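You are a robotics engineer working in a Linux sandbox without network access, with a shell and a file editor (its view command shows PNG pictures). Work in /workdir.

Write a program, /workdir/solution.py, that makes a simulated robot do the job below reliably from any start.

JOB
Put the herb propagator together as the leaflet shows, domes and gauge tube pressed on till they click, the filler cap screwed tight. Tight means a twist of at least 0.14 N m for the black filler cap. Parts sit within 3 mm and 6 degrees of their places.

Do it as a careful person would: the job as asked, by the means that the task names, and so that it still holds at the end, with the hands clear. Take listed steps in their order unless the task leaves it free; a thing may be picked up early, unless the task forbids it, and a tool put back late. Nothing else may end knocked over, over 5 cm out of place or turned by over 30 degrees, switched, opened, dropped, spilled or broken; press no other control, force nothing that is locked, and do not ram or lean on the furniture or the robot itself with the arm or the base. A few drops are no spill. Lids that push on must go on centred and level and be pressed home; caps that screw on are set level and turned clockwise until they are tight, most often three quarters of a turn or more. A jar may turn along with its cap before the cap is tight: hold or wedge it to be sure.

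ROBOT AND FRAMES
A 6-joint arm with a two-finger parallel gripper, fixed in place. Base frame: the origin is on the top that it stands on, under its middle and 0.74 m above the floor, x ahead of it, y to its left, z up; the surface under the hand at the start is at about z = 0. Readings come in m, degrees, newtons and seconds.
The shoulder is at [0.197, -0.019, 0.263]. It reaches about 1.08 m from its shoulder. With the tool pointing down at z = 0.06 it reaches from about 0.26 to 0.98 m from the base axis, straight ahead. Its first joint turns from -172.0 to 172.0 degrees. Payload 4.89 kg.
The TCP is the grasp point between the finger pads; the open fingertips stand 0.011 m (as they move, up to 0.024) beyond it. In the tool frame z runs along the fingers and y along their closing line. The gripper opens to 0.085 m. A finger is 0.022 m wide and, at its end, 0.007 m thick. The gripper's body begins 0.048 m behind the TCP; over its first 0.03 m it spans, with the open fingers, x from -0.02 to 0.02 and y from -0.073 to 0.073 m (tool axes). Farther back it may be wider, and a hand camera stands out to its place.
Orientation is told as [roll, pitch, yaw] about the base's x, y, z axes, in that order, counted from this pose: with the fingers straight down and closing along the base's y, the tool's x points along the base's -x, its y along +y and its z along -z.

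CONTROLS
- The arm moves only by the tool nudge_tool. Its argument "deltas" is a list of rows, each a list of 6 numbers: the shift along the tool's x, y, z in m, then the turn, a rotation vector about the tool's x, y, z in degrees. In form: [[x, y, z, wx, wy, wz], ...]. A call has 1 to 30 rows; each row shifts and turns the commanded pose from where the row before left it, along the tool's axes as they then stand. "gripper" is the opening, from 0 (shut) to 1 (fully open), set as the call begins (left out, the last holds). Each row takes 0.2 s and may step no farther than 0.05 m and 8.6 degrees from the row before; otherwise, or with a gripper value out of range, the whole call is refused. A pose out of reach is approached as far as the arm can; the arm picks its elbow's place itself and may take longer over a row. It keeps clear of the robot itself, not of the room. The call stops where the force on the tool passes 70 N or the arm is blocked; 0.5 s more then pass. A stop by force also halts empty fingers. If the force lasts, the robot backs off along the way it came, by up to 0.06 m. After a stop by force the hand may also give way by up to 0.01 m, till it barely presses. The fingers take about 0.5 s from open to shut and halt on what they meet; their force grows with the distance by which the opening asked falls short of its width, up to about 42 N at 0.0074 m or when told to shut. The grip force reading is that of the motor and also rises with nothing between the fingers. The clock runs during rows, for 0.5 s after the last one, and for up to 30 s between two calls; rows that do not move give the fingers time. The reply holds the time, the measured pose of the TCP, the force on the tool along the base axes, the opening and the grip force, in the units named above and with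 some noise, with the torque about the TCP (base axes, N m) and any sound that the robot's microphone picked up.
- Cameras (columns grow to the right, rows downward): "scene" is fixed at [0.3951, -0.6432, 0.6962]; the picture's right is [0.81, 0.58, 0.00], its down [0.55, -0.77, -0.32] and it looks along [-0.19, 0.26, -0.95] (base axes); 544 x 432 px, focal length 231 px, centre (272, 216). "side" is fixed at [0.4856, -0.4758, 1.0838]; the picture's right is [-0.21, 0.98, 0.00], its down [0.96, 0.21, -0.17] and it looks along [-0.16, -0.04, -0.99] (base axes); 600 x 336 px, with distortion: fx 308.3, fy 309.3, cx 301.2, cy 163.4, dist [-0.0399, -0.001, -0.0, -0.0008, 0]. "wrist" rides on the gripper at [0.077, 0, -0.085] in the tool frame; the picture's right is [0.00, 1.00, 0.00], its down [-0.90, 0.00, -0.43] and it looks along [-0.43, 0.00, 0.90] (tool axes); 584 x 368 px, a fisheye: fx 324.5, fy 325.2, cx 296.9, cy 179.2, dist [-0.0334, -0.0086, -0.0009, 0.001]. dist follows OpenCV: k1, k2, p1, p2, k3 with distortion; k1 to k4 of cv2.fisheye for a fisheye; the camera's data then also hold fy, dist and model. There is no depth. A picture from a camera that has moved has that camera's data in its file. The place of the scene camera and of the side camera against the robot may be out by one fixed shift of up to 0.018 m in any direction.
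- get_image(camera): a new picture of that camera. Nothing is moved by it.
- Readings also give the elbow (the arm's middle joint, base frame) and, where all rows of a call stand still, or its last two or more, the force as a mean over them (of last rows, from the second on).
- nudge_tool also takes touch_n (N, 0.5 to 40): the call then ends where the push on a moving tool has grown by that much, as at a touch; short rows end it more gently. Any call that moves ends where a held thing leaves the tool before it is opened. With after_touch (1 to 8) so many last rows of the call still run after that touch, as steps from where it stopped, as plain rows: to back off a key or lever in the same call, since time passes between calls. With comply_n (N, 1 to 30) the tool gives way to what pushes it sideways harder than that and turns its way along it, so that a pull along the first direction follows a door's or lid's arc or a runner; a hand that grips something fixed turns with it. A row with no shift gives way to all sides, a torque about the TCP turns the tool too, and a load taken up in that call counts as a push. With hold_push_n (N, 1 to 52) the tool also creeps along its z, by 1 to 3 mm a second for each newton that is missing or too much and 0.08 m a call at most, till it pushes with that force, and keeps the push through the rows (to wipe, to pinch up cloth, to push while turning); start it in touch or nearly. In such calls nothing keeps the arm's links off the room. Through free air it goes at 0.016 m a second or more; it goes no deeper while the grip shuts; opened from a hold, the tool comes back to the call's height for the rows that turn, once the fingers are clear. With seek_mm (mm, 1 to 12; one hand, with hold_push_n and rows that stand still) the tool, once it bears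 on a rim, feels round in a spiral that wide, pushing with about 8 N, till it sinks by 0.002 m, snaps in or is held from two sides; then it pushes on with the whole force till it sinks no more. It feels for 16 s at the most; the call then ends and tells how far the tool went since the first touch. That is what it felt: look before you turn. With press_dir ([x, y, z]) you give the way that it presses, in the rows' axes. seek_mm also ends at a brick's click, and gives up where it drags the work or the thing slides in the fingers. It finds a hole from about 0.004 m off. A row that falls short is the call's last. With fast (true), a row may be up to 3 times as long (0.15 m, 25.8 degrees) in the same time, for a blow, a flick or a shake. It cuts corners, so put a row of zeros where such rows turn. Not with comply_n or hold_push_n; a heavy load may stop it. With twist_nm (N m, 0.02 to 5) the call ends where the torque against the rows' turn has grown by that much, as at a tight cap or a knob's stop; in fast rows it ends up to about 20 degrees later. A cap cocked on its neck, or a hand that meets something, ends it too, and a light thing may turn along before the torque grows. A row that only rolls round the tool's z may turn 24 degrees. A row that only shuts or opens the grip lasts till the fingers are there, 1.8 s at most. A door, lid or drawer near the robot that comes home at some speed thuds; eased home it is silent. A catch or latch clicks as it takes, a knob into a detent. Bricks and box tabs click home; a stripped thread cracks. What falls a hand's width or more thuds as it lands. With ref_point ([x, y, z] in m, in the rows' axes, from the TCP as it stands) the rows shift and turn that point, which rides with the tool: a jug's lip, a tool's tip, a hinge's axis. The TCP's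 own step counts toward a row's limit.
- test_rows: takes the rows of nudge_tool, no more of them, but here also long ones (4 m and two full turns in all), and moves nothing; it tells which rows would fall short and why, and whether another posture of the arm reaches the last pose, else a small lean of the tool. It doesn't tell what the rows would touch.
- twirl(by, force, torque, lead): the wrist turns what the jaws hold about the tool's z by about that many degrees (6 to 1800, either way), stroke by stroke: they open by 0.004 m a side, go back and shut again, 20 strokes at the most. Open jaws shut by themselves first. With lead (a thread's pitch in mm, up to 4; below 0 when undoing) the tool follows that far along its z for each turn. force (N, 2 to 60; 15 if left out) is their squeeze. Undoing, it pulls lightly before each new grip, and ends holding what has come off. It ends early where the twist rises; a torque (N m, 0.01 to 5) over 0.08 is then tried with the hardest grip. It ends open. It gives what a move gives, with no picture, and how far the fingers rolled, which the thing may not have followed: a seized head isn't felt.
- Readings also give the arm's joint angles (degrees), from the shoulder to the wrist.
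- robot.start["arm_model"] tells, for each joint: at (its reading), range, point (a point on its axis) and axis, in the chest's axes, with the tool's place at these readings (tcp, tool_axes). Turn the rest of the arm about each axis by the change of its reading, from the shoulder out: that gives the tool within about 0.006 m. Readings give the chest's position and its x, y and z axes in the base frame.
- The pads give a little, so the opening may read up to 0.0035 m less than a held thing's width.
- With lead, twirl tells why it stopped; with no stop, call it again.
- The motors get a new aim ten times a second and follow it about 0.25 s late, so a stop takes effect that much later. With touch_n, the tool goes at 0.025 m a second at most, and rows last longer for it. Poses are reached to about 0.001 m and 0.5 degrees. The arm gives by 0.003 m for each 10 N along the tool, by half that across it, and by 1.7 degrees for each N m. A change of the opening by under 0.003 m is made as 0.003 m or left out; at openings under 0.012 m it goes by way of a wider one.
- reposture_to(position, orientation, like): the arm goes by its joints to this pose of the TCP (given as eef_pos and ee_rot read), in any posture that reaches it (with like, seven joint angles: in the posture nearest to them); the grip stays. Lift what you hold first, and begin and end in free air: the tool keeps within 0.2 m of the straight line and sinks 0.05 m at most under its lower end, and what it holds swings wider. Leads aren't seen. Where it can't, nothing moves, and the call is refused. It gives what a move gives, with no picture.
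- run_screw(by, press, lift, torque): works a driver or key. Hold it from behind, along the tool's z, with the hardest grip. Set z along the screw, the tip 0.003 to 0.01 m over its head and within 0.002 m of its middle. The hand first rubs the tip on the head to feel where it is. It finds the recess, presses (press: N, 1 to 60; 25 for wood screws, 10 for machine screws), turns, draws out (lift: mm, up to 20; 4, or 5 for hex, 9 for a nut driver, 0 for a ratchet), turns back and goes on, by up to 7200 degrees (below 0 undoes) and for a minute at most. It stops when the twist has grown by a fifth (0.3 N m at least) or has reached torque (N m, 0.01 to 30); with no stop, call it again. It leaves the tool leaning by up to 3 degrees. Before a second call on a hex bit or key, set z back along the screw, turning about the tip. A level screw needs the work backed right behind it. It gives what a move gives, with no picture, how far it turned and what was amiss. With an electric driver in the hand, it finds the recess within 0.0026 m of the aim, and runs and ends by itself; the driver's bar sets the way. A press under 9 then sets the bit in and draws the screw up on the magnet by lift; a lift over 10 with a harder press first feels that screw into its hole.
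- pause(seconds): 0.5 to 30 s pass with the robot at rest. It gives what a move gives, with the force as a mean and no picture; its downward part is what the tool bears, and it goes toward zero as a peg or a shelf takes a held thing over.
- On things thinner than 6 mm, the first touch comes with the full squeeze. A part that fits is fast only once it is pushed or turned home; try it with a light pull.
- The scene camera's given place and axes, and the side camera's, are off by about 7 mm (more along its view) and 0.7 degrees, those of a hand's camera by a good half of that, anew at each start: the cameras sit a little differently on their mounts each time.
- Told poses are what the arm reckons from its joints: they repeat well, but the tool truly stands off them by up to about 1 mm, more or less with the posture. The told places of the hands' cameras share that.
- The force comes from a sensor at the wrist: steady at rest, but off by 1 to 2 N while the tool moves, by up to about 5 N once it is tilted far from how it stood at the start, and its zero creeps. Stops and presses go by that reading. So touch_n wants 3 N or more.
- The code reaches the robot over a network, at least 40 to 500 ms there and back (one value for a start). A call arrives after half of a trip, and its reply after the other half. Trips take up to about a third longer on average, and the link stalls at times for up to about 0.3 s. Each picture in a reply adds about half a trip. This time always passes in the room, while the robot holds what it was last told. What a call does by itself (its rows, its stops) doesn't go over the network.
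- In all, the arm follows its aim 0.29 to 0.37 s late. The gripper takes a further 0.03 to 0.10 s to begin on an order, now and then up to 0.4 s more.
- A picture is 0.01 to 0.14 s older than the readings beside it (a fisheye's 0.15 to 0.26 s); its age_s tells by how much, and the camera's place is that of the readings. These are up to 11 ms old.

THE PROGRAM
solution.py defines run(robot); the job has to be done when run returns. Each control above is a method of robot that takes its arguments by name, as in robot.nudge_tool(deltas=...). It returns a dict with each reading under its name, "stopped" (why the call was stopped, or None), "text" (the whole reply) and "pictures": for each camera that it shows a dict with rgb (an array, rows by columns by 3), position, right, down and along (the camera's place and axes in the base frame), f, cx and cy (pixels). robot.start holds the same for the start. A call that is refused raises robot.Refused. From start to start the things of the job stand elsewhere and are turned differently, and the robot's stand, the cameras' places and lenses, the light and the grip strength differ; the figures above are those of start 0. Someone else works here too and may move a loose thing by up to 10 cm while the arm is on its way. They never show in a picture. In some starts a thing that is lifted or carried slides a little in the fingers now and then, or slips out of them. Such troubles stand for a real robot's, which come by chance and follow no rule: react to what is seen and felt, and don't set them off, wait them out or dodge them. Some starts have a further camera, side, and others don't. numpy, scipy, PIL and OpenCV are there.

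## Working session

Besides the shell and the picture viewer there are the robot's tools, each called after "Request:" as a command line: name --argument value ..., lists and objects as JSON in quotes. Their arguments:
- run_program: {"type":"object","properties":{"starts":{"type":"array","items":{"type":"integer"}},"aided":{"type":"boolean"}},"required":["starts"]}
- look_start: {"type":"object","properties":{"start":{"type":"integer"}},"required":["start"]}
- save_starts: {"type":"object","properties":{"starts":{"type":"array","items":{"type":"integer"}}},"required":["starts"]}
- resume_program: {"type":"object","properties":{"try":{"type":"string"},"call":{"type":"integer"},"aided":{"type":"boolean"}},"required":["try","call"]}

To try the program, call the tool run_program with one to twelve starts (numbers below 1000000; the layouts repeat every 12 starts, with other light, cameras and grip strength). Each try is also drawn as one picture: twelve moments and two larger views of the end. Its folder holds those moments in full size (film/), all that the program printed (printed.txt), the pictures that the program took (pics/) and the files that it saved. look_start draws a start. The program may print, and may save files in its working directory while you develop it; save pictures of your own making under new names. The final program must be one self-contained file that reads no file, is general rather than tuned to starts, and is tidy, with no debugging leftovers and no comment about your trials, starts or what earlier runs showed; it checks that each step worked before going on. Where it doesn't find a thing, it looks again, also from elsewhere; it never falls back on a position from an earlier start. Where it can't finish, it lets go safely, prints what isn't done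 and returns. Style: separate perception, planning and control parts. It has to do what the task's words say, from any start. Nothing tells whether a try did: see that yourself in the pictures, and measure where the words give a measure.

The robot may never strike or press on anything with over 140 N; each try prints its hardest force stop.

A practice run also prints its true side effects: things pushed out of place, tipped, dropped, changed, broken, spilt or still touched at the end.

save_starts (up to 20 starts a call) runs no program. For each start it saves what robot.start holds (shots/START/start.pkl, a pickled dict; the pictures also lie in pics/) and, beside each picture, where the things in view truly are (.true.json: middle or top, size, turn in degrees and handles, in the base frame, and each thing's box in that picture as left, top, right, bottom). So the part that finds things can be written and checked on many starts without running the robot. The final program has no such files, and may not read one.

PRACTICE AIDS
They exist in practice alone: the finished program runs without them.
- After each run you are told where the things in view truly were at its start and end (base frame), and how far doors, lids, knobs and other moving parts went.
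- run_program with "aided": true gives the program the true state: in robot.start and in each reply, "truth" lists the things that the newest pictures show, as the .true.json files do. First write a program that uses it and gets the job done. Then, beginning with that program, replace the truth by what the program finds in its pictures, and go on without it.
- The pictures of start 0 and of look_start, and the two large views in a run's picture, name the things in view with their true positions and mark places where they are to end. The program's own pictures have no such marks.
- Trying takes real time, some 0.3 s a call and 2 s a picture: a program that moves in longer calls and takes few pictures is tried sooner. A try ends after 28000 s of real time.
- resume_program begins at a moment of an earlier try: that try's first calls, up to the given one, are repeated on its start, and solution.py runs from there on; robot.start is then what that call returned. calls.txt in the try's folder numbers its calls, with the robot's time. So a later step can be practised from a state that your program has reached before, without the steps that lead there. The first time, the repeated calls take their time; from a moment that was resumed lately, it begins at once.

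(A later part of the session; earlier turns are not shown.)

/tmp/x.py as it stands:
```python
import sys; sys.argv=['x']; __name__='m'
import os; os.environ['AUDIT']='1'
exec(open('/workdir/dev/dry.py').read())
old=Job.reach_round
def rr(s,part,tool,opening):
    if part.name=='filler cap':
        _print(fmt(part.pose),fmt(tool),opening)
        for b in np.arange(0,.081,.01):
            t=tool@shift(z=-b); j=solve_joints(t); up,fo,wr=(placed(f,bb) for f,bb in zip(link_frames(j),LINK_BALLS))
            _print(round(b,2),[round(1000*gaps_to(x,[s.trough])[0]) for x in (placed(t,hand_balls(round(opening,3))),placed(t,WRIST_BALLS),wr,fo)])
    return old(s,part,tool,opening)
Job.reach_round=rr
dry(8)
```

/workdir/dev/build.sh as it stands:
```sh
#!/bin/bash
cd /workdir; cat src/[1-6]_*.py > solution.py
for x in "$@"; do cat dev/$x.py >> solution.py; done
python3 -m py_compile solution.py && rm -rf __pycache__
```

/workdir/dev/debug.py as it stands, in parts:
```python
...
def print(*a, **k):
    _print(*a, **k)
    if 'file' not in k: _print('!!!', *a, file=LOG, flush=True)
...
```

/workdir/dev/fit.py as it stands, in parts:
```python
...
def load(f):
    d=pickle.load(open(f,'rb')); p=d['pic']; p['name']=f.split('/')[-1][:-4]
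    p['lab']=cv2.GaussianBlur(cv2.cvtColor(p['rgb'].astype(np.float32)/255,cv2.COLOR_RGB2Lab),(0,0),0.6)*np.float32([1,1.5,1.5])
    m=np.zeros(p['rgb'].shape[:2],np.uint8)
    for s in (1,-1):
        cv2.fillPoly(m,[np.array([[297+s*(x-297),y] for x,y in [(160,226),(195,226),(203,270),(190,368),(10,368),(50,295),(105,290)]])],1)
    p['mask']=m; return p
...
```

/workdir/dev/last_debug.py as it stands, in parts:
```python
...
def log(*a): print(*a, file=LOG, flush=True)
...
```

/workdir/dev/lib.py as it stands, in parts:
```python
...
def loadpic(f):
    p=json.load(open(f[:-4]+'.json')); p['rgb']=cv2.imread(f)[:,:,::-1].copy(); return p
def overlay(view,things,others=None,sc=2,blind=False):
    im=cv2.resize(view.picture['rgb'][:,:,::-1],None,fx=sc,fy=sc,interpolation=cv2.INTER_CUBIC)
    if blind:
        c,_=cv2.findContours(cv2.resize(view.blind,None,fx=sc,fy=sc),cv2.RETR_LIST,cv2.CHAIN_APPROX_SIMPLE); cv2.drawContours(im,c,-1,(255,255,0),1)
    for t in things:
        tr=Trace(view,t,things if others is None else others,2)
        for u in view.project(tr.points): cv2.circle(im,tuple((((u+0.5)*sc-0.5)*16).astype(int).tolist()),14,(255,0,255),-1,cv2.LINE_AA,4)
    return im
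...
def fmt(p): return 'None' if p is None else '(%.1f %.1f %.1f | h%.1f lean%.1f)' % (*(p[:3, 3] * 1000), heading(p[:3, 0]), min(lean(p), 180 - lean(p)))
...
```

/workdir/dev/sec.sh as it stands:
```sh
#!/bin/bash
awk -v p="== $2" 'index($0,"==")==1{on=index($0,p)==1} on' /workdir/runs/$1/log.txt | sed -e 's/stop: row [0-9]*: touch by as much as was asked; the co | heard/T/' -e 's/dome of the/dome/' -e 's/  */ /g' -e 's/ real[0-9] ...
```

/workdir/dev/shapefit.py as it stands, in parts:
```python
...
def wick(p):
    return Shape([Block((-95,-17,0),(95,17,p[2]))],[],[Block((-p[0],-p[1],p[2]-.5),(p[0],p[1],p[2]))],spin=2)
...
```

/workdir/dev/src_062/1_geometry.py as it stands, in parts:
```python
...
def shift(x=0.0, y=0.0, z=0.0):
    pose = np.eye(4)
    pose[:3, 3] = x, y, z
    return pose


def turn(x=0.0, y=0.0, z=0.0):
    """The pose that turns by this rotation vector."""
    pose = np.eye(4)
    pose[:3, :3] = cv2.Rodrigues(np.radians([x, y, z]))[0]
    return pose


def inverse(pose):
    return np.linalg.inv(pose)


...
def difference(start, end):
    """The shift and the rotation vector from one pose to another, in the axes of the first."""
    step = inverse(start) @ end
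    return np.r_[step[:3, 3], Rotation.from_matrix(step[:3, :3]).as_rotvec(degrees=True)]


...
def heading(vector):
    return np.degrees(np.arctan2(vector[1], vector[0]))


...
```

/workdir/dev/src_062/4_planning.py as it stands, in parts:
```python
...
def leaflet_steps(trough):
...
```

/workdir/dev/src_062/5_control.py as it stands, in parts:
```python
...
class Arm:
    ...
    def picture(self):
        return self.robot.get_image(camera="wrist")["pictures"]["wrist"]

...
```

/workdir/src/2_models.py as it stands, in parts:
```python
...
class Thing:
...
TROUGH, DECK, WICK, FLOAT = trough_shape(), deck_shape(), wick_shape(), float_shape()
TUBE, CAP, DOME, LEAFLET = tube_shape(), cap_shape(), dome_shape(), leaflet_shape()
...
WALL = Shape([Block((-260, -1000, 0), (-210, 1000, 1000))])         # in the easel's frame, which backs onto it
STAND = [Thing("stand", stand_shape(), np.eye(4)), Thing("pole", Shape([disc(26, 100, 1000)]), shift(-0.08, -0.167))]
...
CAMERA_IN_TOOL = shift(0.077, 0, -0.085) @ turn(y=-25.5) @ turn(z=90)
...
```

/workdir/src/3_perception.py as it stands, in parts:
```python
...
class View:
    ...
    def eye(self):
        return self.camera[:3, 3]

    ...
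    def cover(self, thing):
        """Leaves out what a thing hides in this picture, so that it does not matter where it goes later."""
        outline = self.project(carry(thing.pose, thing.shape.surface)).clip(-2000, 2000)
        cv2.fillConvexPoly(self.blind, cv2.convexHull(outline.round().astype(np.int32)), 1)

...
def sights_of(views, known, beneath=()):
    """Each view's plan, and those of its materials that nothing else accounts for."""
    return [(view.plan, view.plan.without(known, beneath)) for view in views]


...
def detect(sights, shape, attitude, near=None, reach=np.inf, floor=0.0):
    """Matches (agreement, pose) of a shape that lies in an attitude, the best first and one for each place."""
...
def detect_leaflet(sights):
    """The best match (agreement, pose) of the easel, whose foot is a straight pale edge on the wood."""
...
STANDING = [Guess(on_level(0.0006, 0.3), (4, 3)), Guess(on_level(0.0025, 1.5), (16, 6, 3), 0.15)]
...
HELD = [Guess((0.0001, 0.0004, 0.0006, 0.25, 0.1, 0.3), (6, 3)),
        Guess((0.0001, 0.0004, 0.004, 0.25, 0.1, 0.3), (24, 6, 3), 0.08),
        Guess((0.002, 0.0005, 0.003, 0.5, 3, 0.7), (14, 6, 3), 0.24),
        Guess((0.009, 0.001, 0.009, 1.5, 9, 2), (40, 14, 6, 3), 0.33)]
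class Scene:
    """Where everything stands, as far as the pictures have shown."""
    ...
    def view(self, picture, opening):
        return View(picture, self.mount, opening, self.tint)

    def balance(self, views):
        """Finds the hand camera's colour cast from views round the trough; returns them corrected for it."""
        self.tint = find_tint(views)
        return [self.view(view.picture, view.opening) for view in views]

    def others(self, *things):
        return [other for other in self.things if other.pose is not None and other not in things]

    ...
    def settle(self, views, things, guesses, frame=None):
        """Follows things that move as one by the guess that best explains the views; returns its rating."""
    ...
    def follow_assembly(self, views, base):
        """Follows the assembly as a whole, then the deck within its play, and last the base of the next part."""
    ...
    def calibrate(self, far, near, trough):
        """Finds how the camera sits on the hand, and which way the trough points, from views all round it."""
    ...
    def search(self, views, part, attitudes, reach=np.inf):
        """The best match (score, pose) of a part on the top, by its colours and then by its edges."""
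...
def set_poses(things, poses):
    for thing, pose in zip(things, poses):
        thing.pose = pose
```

```bash
cd /workdir; cat > dev/replay.py <<'EOF'
# helpers to replay a clean run's pictures: setup(run) -> sc, steps, V, tool
exec(open('/workdir/dev/lib.py').read())
def tool(v): return v.told@inverse(CAMERA_IN_TOOL)
def setup(run):
    R=f'/workdir/runs/{run}/pics/'
    N=[int(os.path.basename(f)[:3]) for f in sorted(glob.glob(R+'*_wrist.png'))][1:]
    sc=Scene(); tr=Thing('trough',TROUGH); steps=leaflet_steps(tr); leaf=Thing('leaflet',LEAFLET); wall=Thing('wall',WALL)
    sc.things+=[tr,*(s.part for s in steps),leaf,wall]; sc.assembly[tr]=None
    def V(n,op=0.085): return sc.view(loadpic(R+f'{n:03d}_wrist.png'),op)
    cache=f'/tmp/setup_{run}.pkl'
    if not os.path.exists(cache):
        far=[V(n) for n in N[:4]]; tr.pose=detect(sights_of(far,STAND),TROUGH,np.eye(4))[0][1]; far=sc.balance(far)
        a,p=detect_leaflet(sights_of(far,sc.others())); leaf.pose=wall.pose=p
        sc.calibrate(far,[V(n) for n in N[4:8]],tr)
        for part in sorted((s.part for s in steps),key=lambda p:-p.shape.radius):
            s,p=sc.search(far,part,[np.eye(4)]+(part.shape.rests if part.shape is TUBE else []))
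            if s>.55: part.pose=p
        pickle.dump(([t.pose for t in sc.things],sc.mount,sc.tint),open(cache,'wb'))
    poses,sc.mount,sc.tint=pickle.load(open(cache,'rb')); set_poses(sc.things,poses)
    print('mount',difference(np.eye(4),sc.mount)*[1e3,1e3,1e3,1,1,1],'trough',fmt(tr.pose))
    return sc,tr,steps,V
_fit=Scene.fit
def _f(self,*a):
    r=_fit(self,*a); print('     fit %.2f'%r,fmt(a[1][0].pose)); return r
Scene.fit=_f
EOF
cat > dev/re184.py <<'EOF'
exec(open('/workdir/dev/replay.py').read())
sc,tr,steps,V=setup('063_start184'); wick=steps[0].part
s,wick.pose=sc.search([V(34)],wick,[np.eye(4)],.13); print('wick',s,fmt(wick.pose)); ims=[]
for n,op in ((39,.052),(42,.052),(46,.032)):
    v=V(n,op); print(n,sc.settle([v],[wick],STANDING),fmt(wick.pose))
ims.append(overlay(v,[wick],sc.others(),sc=1))
in_tool=inverse(tool(v))@wick.pose; views=[]
for n in (50,58):
    v=V(n,.032); T=tool(v); wick.pose=T@in_tool; print(n,'before',fmt(wick.pose)); views.append(v)
    bf=shift(*T[:3,3])@turn(z=heading(T[:3,1])-90); print(sc.settle([v],[wick],HELD,bf),fmt(wick.pose)); ims.append(overlay(v,[wick,tr],sc.others(),sc=1)); v.cover(wick); in_tool=inverse(T)@wick.pose
    print(sc.follow_assembly(views,tr),fmt(tr.pose))
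ims.append(V(113).picture['rgb'][:,:,::-1])
cv2.imwrite('/workdir/dev/a.png',np.vstack([np.hstack(ims[:2]),np.hstack(ims[2:])]))
EOF
python3 dev/re184.py
```

```text
mount [ 2.5297  2.2743 -9.0735  0.2182 -0.2259 -0.0206] trough (550.2 -137.2 0.0 | h-179.0 lean0.0)
wick 0.7380051634999588 (858.9 -348.7 0.0 | h143.1 lean0.0)
     fit 0.96 (859.2 -348.6 0.0 | h143.1 lean0.0)
39 0.9555555555555556 (859.2 -348.6 0.0 | h143.1 lean0.0)
     fit 0.96 (859.1 -348.7 0.0 | h143.1 lean0.0)
42 0.9565217391304348 (859.1 -348.7 0.0 | h143.1 lean0.0)
     fit 0.94 (858.9 -349.0 0.0 | h143.0 lean0.0)
46 0.9411764705882353 (858.9 -349.0 0.0 | h143.0 lean0.0)
50 before (552.1 -137.4 76.6 | h-179.1 lean0.2)
     fit 0.94 (552.1 -137.5 77.1 | h-179.2 lean0.2)
0.9411764705882353 (552.1 -137.5 77.1 | h-179.2 lean0.2)
     fit 0.93 (550.2 -137.2 0.0 | h-179.0 lean0.0)
0.9298245614035088 (550.2 -137.2 0.0 | h-179.0 lean0.0)
58 before (557.6 -136.8 15.6 | h-179.2 lean0.2)
     fit 0.94 (557.6 -136.8 15.5 | h-179.2 lean0.2)
0.9428571428571428 (557.6 -136.8 15.5 | h-179.2 lean0.2)
     fit 0.94 (550.2 -137.1 0.0 | h-179.0 lean0.0)
0.9357798165137615 (550.2 -137.1 0.0 | h-179.0 lean0.0)
```

View /workdir/dev/a.png

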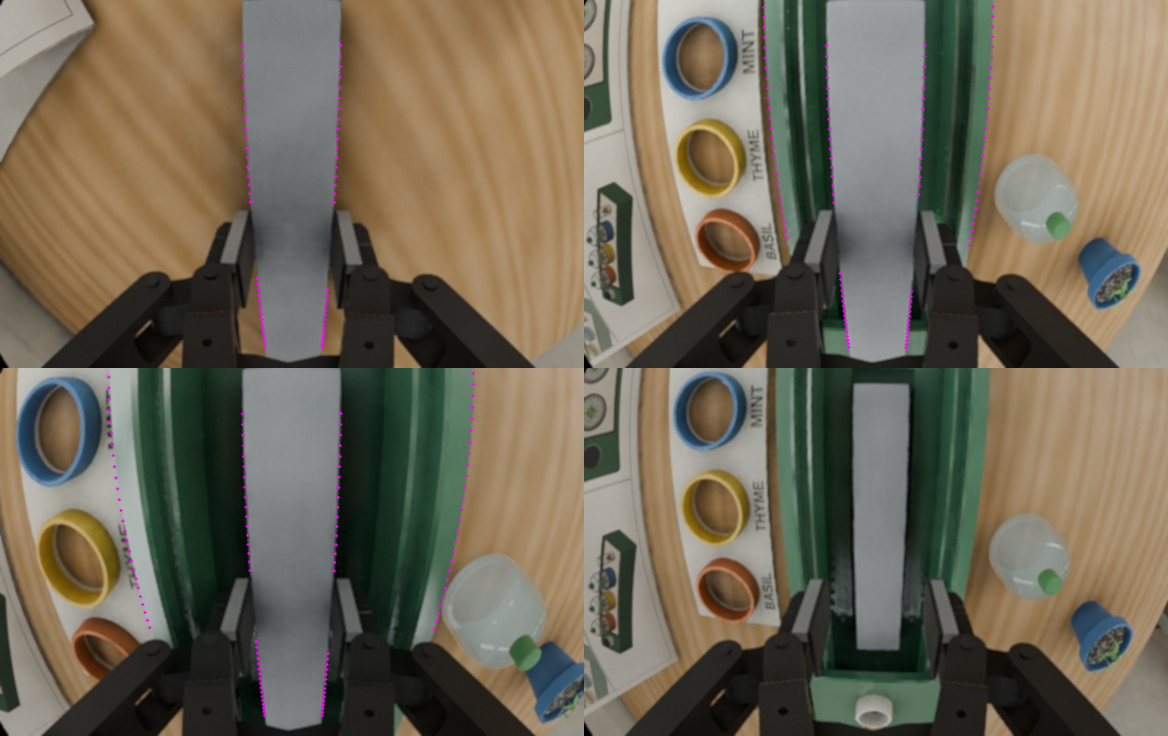

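```bash
cd /workdir; python3 - <<'EOF'
import glob,re,collections
rows=collections.defaultdict(list); tot=collections.Counter()
for f in sorted(glob.glob('runs/05[4-8]_*/log.txt')+glob.glob('runs/062_*/log.txt')):
    run=f.split('/')[1]; step=None; look=None
    L=open(f).read().splitlines()
    for i,l in enumerate(L):
        if l.startswith('=='): step=l[3:].split(' call')[0]
        m=re.match(r'\s+look (\d+)',l)
        if m: look=m.group(1)
        m=re.match(r'\s+fit (.*?) (\d+) ([\d./]+) >(-?[\d.]+)',l)
        if m:
            best=max(map(float,m.group(3).split('/')))
            key=(step.split(' of')[0].replace('orange ','').replace('yellow ','').replace('blue ',''),re.sub('orange |yellow |blue ','',m.group(1)))
            tot[key]+=1
            trouble=any('!!!' in x and 'put together' not in x for x in L[i:i+4])
            if best<0.62 and not trouble: rows[key].append(f'{run[:3]}/{run[9:]}:{look}={best:.2f}')
for k,v in sorted(rows.items()): print(k,len(v),'of',tot[k],' '.join(v[:9]))
EOF
```

```text
('dome', 'dome pot') 19 of 766 054/133:91=0.40 054/133:97=0.51 054/133:98=0.45 054/133:112=0.60 054/133:113=0.41 054/133:119=0.61 054/133:120=0.60 054/139:78=0.60 054/139:79=0.60
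('dome', 'pot') 157 of 419 054/132:83=0.42 054/132:90=0.43 054/133:80=0.47 054/133:101=0.43 054/133:123=0.55 054/135:88=0.43 054/135:95=0.39 054/135:100=0.60 054/135:101=0.53
('dome', 'trough') 1 of 838 054/139:78=0.23
('filler cap', 'filler cap') 1 of 382 062/176:60=0.56
('float', 'dome pot') 1 of 56 062/176:21=0.61
('float', 'float') 11 of 291 054/133:19=0.00 054/133:20=0.00 054/133:21=0.00 055/145:19=0.00 055/145:20=0.00 055/145:21=0.00 058/157:19=0.00 058/157:20=0.00 058/157:21=0.00
('gauge tube', 'filler cap') 1 of 30 062/176:43=0.60
('gauge tube', 'gauge tube') 46 of 332 054/132:36=0.58 054/136:32=0.60 054/136:33=0.53 054/139:40=0.60 054/139:41=0.55 054/140:38=0.57 054/140:39=0.53 054/140:40=0.45 054/143:31=0.50
('pot', 'pot') 9 of 946 054/137:69=0.58 056/144:66=0.58 057/144:7=0.60 057/144:8=0.56 058/161:74=0.59 062/167:58=0.59 062/167:59=0.55 062/173:69=0.55 062/176:79=0.61
('pot', 'trough') 1 of 840 062/175:57=0.51
```

```bash
cd /workdir; dev/build.sh; awk 'length>120{print FILENAME": "FNR": "length}' solution.py; diff dev/solution_063.py solution.py
```

```text
375a376
> PALM_BALLS = np.array([(0.008, y, -0.053, 0.004) for y in np.linspace(-0.024, 0.024, 13)])
482c483
<         """The pixels that show the fingers or the picture's border."""
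---
>         """The pixels that show the gripper or the picture's border."""
486c487
<             balls = hand_balls(round(self.opening, 3))
---
>             balls = np.vstack([hand_balls(round(self.opening, 3)), PALM_BALLS])
```

Request:
run_program --starts '[184,199]'

```text
start 184: the program ran to its end; ended at 848 s after 464 calls; force stops 0; side effects: none; picture: runs/065_start184/film.png
truly, at the start (base frame, m): green herb trough middle [0.551, -0.137, 0.035], turned -179.0 degrees; felt wick bar middle [0.86, -0.349, 0.009], turned 143.0 degrees; red float middle [0.282, -0.131, 0.034], turned -116.0 degrees; cream pot deck middle [0.521, -0.258, 0.01], turned 179.0 degrees; orange basil pot middle [0.787, -0.177, 0.033], turned 57.0 degrees; yellow thyme pot middle [0.934, -0.074, 0.033], turned -123.0 degrees; blue mint pot middle [0.642, 0.07, 0.033], turned -4.0 degrees; clear dome middle [0.355, 0.049, 0.031], turned -123.0 degrees; clear dome middle [0.075, -0.251, 0.031], turned 74.0 degrees; clear dome middle [0.571, -0.026, 0.031], turned -86.0 degrees; clear gauge tube middle [0.162, -0.142, 0.013], turned 97.0 degrees; black filler cap middle [0.229, -0.025, 0.008], turned 28.0 degrees
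truly, at the end (base frame, m): green herb trough middle [0.552, -0.137, 0.035], turned -179.0 degrees; felt wick bar middle [0.552, -0.137, 0.015], turned -179.0 degrees; red float middle [0.417, -0.14, 0.04], turned -70.0 degrees; cream pot deck middle [0.523, -0.139, 0.056], turned -179.0 degrees; orange basil pot middle [0.624, -0.137, 0.058], turned 58.0 degrees; yellow thyme pot middle [0.552, -0.139, 0.058], turned -152.0 degrees; blue mint pot middle [0.479, -0.139, 0.058], turned -33.0 degrees; clear dome middle [0.552, -0.139, 0.103], turned -138.0 degrees; clear dome middle [0.479, -0.139, 0.103], turned -59.0 degrees; clear dome middle [0.624, -0.137, 0.103], turned -100.0 degrees; clear gauge tube middle [0.417, -0.141, 0.076], turned -29.0 degrees; black filler cap middle [0.692, -0.135, 0.065], turned -135.0 degrees; herb propagator leaflet middle [0.515, -0.437, 0.133], turned 175.0 degrees
dome of the blue pot: the arm stopped on its way (stopped in row 15: the held thing left the tool; the commanded pose is now the measured one)
The propagator is put together.

start 199: the program ran to its end; ended at 988 s after 438 calls; force stops 0; side effects: none; picture: runs/065_start199/film.png
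truly, at the start (base frame, m): green herb trough middle [0.259, -0.523, 0.035], turned 91.0 degrees; felt wick bar middle [0.053, -0.847, 0.009], turned -61.0 degrees; red float middle [0.2, -0.296, 0.034], turned -106.0 degrees; cream pot deck middle [0.14, -0.52, 0.01], turned 90.0 degrees; orange basil pot middle [0.368, -0.585, 0.033], turned 84.0 degrees; yellow thyme pot middle [0.168, -0.86, 0.033], turned 111.0 degrees; blue mint pot middle [0.418, -0.852, 0.033], turned -3.0 degrees; clear dome middle [0.293, -0.247, 0.031], turned -136.0 degrees; clear dome middle [0.185, -0.171, 0.031], turned 118.0 degrees; clear dome middle [0.437, -0.393, 0.031], turned -146.0 degrees; clear gauge tube middle [0.524, -0.408, 0.013], turned -104.0 degrees; black filler cap middle [0.109, -0.306, 0.008], turned 169.0 degrees; herb propagator leaflet middle [-0.048, -0.51, 0.133], turned 96.0 degrees
truly, at the end (base frame, m): green herb trough middle [0.26, -0.523, 0.035], turned 91.0 degrees; felt wick bar middle [0.26, -0.523, 0.015], turned -89.0 degrees; red float middle [0.257, -0.388, 0.04], turned -105.0 degrees; cream pot deck middle [0.259, -0.495, 0.056], turned 91.0 degrees; orange basil pot middle [0.262, -0.597, 0.058], turned 69.0 degrees; yellow thyme pot middle [0.26, -0.525, 0.058], turned 113.0 degrees; blue mint pot middle [0.257, -0.453, 0.058], turned -18.0 degrees; clear dome middle [0.26, -0.525, 0.103], turned -150.0 degrees; clear dome middle [0.257, -0.453, 0.103], turned 60.0 degrees; clear dome middle [0.262, -0.597, 0.103], turned -174.0 degrees; clear gauge tube middle [0.256, -0.389, 0.076], turned -41.0 degrees; black filler cap middle [0.263, -0.663, 0.065], turned -7.0 degrees; herb propagator leaflet middle [-0.048, -0.51, 0.133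], turned 96.0 degrees
orange pot: it is not seen where it was
The propagator is put together.
```

```bash
cd /workdir; cat > dev/gropes.py <<'EOF'
# long strings of moves between two pictures = feeling for a seat
import sys,glob
for d in sorted(sum((glob.glob(f'/workdir/runs/{r}_*') for r in sys.argv[1:]),[])):
    calls=[l.split() for l in open(d+'/calls.txt')]; n=0; img=0; out=[]
    for c in calls:
        if c[3]=='get_image':
            img+=1
            if n>=11: out.append(f'{n}@call{c[0]}/img{img}')
            n=0
        elif c[3]=='nudge_tool': n+=1
    print(d.split('/')[-1],len(calls),img,' '.join(out))
EOF
python3 dev/gropes.py 062 063 064 065
```

```text
062_start167 415 104 
062_start168 400 97 
062_start169 414 94 13@call60/img15 34@call147/img29
062_start170 381 94 
062_start171 376 94 
062_start172 425 97 42@call425/img97
062_start173 384 97 
062_start174 359 87 13@call60/img15 15@call300/img73
062_start175 415 94 36@call135/img29
062_start176 527 114 40@call130/img27 15@call248/img56 47@call318/img63
062_start177 376 87 21@call92/img22
062_start178 397 98 
063_start179 438 95 13@call66/img16 15@call338/img81 45@call405/img88
063_start180 431 96 25@call188/img45 33@call431/img96
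063_start181 383 94 13@call117/img29
063_start182 396 94 19@call66/img15
063_start183 385 94 
063_start184 471 103 44@call92/img15 18@call250/img52 15@call416/img89
063_start185 426 104 12@call364/img90
063_start186 369 87 13@call148/img36 27@call314/img73
063_start187 440 98 13@call88/img22 29@call225/img50
063_start189 348 87 
063_start190 444 98 43@call117/img23 14@call411/img91
064_start191 373 94 
064_start192 389 97 
064_start193 420 97 25@call130/img29
064_start194 370 94 
064_start195 398 94 19@call66/img15 13@call341/img80
064_start196 416 101 13@call60/img15 14@call210/img50 11@call416/img101
064_start197 396 94 19@call65/img15
064_start198 380 90 17@call147/img36
064_start199 504 114 49@call179/img39
064_start200 421 104 
064_start201 342 87 
064_start202 370 87 15@call337/img80
065_start184 464 106 15@call328/img80 34@call464/img106
065_start199 438 97 51@call438/img97
```

```bash
cd /workdir; dev/sec.sh 062_start172 "dome of the blue" | cut -c1-130; echo; dev/sec.sh 062_start169 "pot deck" | cut -c1-130| tail -32
```

```text
== dome blue pot call 361
 look 91 (87.0 -271.8 125.6 | h119.9 lean20.2) call 363 t680
 search dome blue pot 0.94 (75.8 -250.6 0.0 | h0.0 lean0.0) 0.4s
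 grasp dome blue pot 4 (78.3 -254.8 79.3 | h120.0 lean20.0) gap6.2
 look 92 (84.2 -263.9 113.4 | h119.9 lean19.6) call 367 t686
 fit dome blue pot 1 0.91 >0.91 -0.2 0.1 0.0 
 look 93 (78.8 -254.3 80.2 | h119.9 lean19.6) call 369 t689
 fit dome blue pot 1 0.91 >0.91 0.1 0.1 -0.0 
 look 94 (78.8 -254.3 80.2 | h119.9 lean19.6) call 372 t692
 fit dome blue pot 1 0.69/0.65 >0.69 -0.3 0.4 -0.0 
 width 13.3
 look 95 (486.3 -142.8 197.3 | h150.6 lean20.0) call 375 t698
 fit dome blue pot 1 0.37/0.62/0.74/0.74 >0.54 0.1 0.1 3.1 0.0 -0.0 -0.0 
 fit trough 11 0.93 >0.93 0.3 -0.1 0.0 
 fit trough 4 0.93 >0.93 0.2 -0.0 -0.0 
 fit pot deck 7 0.88 >0.88 -0.1 0.0 0.0 
 fit blue pot 1 0.00 >0.00 0.0 0.0 -0.0 
 look 96 (486.5 -143.8 162.8 | h150.6 lean20.0) call 381 t706
 fit dome blue pot 1 0.50/0.50/0.67/0.74 >0.50 -0.1 -0.1 -0.1 -0.0 0.0 0.0 
 fit trough 11 0.94 >0.94 -0.1 -0.1 0.0 
 fit trough 4 0.96 >0.96 -0.0 0.0 -0.0 
 fit pot deck 7 0.89 >0.89 -0.0 -0.0 0.0 
 fit blue pot 1 0.00 >0.00 0.0 0.0 -0.0 
 T None (487.4 -144.2 156.4 | h150.6 lean20.0) [0.7, -0.5, 0.8] w13.3
 bears at 7.3
 T None (484.6 -142.4 155.6 | h150.6 lean20.0) [0.8, -0.7, 0.4] w13.3
 bears at 6.5
 stop: row 9: touch by as much as was asked; the com | heard None (488.0 -143.5 156.3 | h150.6 lean20.0) [0.1, -0.6, 0.6] w13.3
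 bears at 7.2
 T None (485.0 -143.7 156.0 | h150.6 lean20.0) [0.4, -0.8, 0.3] w13.3
 bears at 6.9
 T None (487.8 -142.2 156.1 | h150.6 lean20.0) [0.0, -0.3, 0.2] w13.3
 bears at 7.0
 T None (486.7 -143.6 155.0 | h150.6 lean20.0) [0.4, -0.5, 0.4] w13.3
 bears at 5.9
 stop: row 8: touch by as much as was asked; the com | heard None (486.5 -140.9 156.5 | h150.6 lean20.0) [0.1, -0.7, 0.0] w13.3
 bears at 7.4
 T None (486.4 -142.9 153.3 | h150.6 lean20.0) [0.6, -0.8, 1.2] w13.3
 bears at 4.2
 stop: None | heard snap (486.3 -143.3 151.7 | h150.5 lean20.3) [-4.0, 2.7, 21.0] w13.3
 press 20 {} [-0.1 -0.4 -1.6] [-3.35, 1.57, 17.87]
 look 97 (511.2 -156.7 226.3 | h150.5 lean20.3) call 424 t782
 fit trough 11 0.86 >0.86 0.1 -0.1 0.0 
 fit trough 4 0.94 >0.94 0.0 0.0 -0.0 
 fit pot deck 7 0.80/0.79 >0.80 -0.0 -0.0 0.0 
 fit blue pot 1 0.00 >0.00 -0.0 -0.0 0.0 
!!! The propagator is put together.

== pot deck call 91
 look 23 (577.8 -351.0 124.2 | h150.1 lean0.3) call 93 t165
 search pot deck 0.73 (594.0 -360.3 0.0 | h-9.4 lean0.0) 2.8s
 grasp pot deck 0 (601.4 -361.6 30.8 | h-99.4 lean0.0) gap7.0
 look 24 (601.2 -361.6 66.5 | h-99.3 lean0.2) call 97 t174
 fit pot deck 1 0.92 >0.92 -0.1 -0.5 0.0 
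 look 25 (601.4 -361.9 31.0 | h-99.3 lean0.2) call 99 t177
 fit pot deck 1 0.91 >0.91 -0.3 0.4 -0.0 
 look 26 (601.4 -361.9 31.0 | h-99.3 lean0.2) call 102 t180
 fit pot deck 1 0.92 >0.92 -0.1 0.6 -0.1 
 width 28.0
 look 27 (532.8 -216.3 137.3 | h89.3 lean0.0) call 105 t187
 fit pot deck 1 0.65/0.66/0.86 >0.65 0.1 0.2 0.0 0.0 -0.2 0.4 
 fit trough 3 0.91 >0.91 0.2 -0.6 -0.0 
 look 28 (534.1 -217.7 110.3 | h88.8 lean0.5) call 111 t195
 fit pot deck 1 0.72/0.72 >0.72 -0.1 0.1 -0.2 0.0 0.0 0.0 
 fit trough 3 0.97 >0.97 0.2 0.1 -0.0 
 T None (533.9 -218.0 85.4 | h88.5 lean0.5) [-1.0, -0.8, -1.3] w28.0
 bears at 7.9
 stop: row 9: touch by as much as was asked; the com | heard None (533.6 -216.2 86.6 | h88.3 lean0.4) [-0.7, -0.1, 0.5] w28.0
 bears at 9.0
 stop: row 9: touch by as much as was asked; the com | heard None (532.8 -220.1 86.6 | h88.3 lean0.2) [-1.4, 0.2, 0.2] w28.0
 bears at 9.1
 T None (532.2 -217.1 86.3 | h88.5 lean0.6) [-0.2, -1.3, 1.2] w28.0
 bears at 8.8
 T None (534.6 -218.6 85.2 | h88.4 lean0.8) [-1.9, -0.5, 0.6] w28.0
 bears at 7.8
 T None (533.0 -217.7 77.2 | h88.5 lean0.5) [-0.5, -0.9, 1.1] w28.0
 bears at -0.3
 look 29 (532.9 -217.6 157.0 | h88.5 lean0.5) call 146 t257
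 fit trough 3 0.94 >0.94 -0.2 0.4 -0.0 
 fit pot deck 1 0.92 >0.92 -0.5 0.2 -0.4 
```

```bash
cd /workdir; python3 - <<'EOF'
import glob,re,collections
st=collections.defaultdict(list)
for f in sorted(glob.glob('runs/05[4-8]_*/log.txt')+glob.glob('runs/062_*/log.txt')):
    run=f.split('/')[1]; step=None; seq=[]
    def flush():
        global seq
        if seq: st[step].append((len(seq),f'{run[:3]}/{run[9:]}',seq))
        seq=[]
    for l in open(f):
        if l.startswith('=='): flush(); step=l[3:].split(' call')[0]
        if 'look' in l: flush()
        m=re.match(r'\s+bears at (-?[\d.]+)',l)
        if m: seq.append(float(m.group(1)))
    flush()
for k,v in st.items():
    c=collections.Counter(n for n,_,_ in v); print(k,sorted(c.items()))
    for n,r,s in v:
        if n>=3: print('      ',r,s)
EOF
```

```text
wick bar [(1, 43), (2, 6), (3, 1), (6, 1), (7, 1)]
       054/137 [3.2, 4.0, 0.2]
       058/160 [4.0, 4.4, 4.1, 4.0, 4.0, 0.4]
       058/164 [3.3, 3.5, 4.0, 2.8, 4.9, 5.2, 2.9]
float [(1, 43), (4, 2), (6, 1), (7, 2)]
       054/141 [5.2, 3.2, 6.7, 3.1]
       055/148 [2.7, 2.6, 2.6, 2.8, 4.9, 2.7, 2.7]
       062/175 [5.4, 3.5, 5.7, 3.5, 6.1, 3.4]
       062/176 [3.7, 3.8, 7.0, 6.6, 6.6, 6.2, 3.9]
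       062/177 [3.1, 3.1, 5.6, 3.2]
pot deck [(1, 40), (2, 3), (4, 2), (6, 1), (8, 2)]
       055/147 [9.4, 9.7, 9.8, -0.1]
       055/152 [7.5, 8.9, 8.5, -0.0]
       056/144 [6.6, 9.3, 7.0, 8.2, 8.2, 10.0, 8.5, 8.4]
       058/161 [8.1, 10.0, 8.6, 7.7, 9.8, 8.0, 9.5, 0.1]
       062/169 [7.9, 9.0, 9.1, 8.8, 7.8, -0.3]
gauge tube [(1, 68), (2, 4), (3, 2), (4, 1), (8, 3)]
       054/139 [7.1, 7.0, 8.7, 9.6, 12.3, 13.1, 15.1, 14.1]
       055/144 [10.5, 10.2, 10.8, 10.6, 10.6, 10.7, 10.6, 10.6]
       055/145 [8.6, 8.7, 10.4, 1.8]
       055/147 [10.6, 9.4, 10.7, 10.3, 10.6, 10.7, 10.7, 9.9]
       055/153 [9.1, 9.9, 6.4]
       058/165 [8.9, 10.3, 1.6]
filler cap [(1, 40), (2, 2), (3, 2), (6, 1), (8, 2)]
       054/140 [8.6, 8.7, 8.3, 8.9, 8.5, 8.6, 8.6, 8.6]
       054/143 [6.1, 7.2, -0.8]
       055/152 [7.7, 9.4, 9.5, 9.3, 9.5, 1.0]
       058/164 [8.3, 8.3, 0.2]
       062/176 [8.1, 8.3, 8.0, 8.4, 8.3, 8.2, 8.3, 8.2]
orange pot [(1, 48)]
yellow pot [(1, 47), (2, 1)]
blue pot [(1, 46)]
dome of the orange pot [(1, 42), (2, 3), (7, 1)]
       058/157 [4.2, 4.4, 4.9, 5.0, 4.4, 5.2, 1.6]
dome of the yellow pot [(1, 45), (2, 2)]
dome of the blue pot [(1, 43), (2, 4), (3, 1), (4, 2), (8, 2)]
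       054/133 [6.3, 5.1, 6.6, 3.1]
       054/139 [4.9, 7.6, 8.6, 4.9]
       055/148 [5.4, 5.5, 6.4, 6.2, 6.3, 6.3, 6.6, 6.3]
       058/160 [3.4, 6.5, 3.9]
       062/172 [7.3, 6.5, 7.2, 6.9, 7.0, 5.9, 7.4, 4.2]
```

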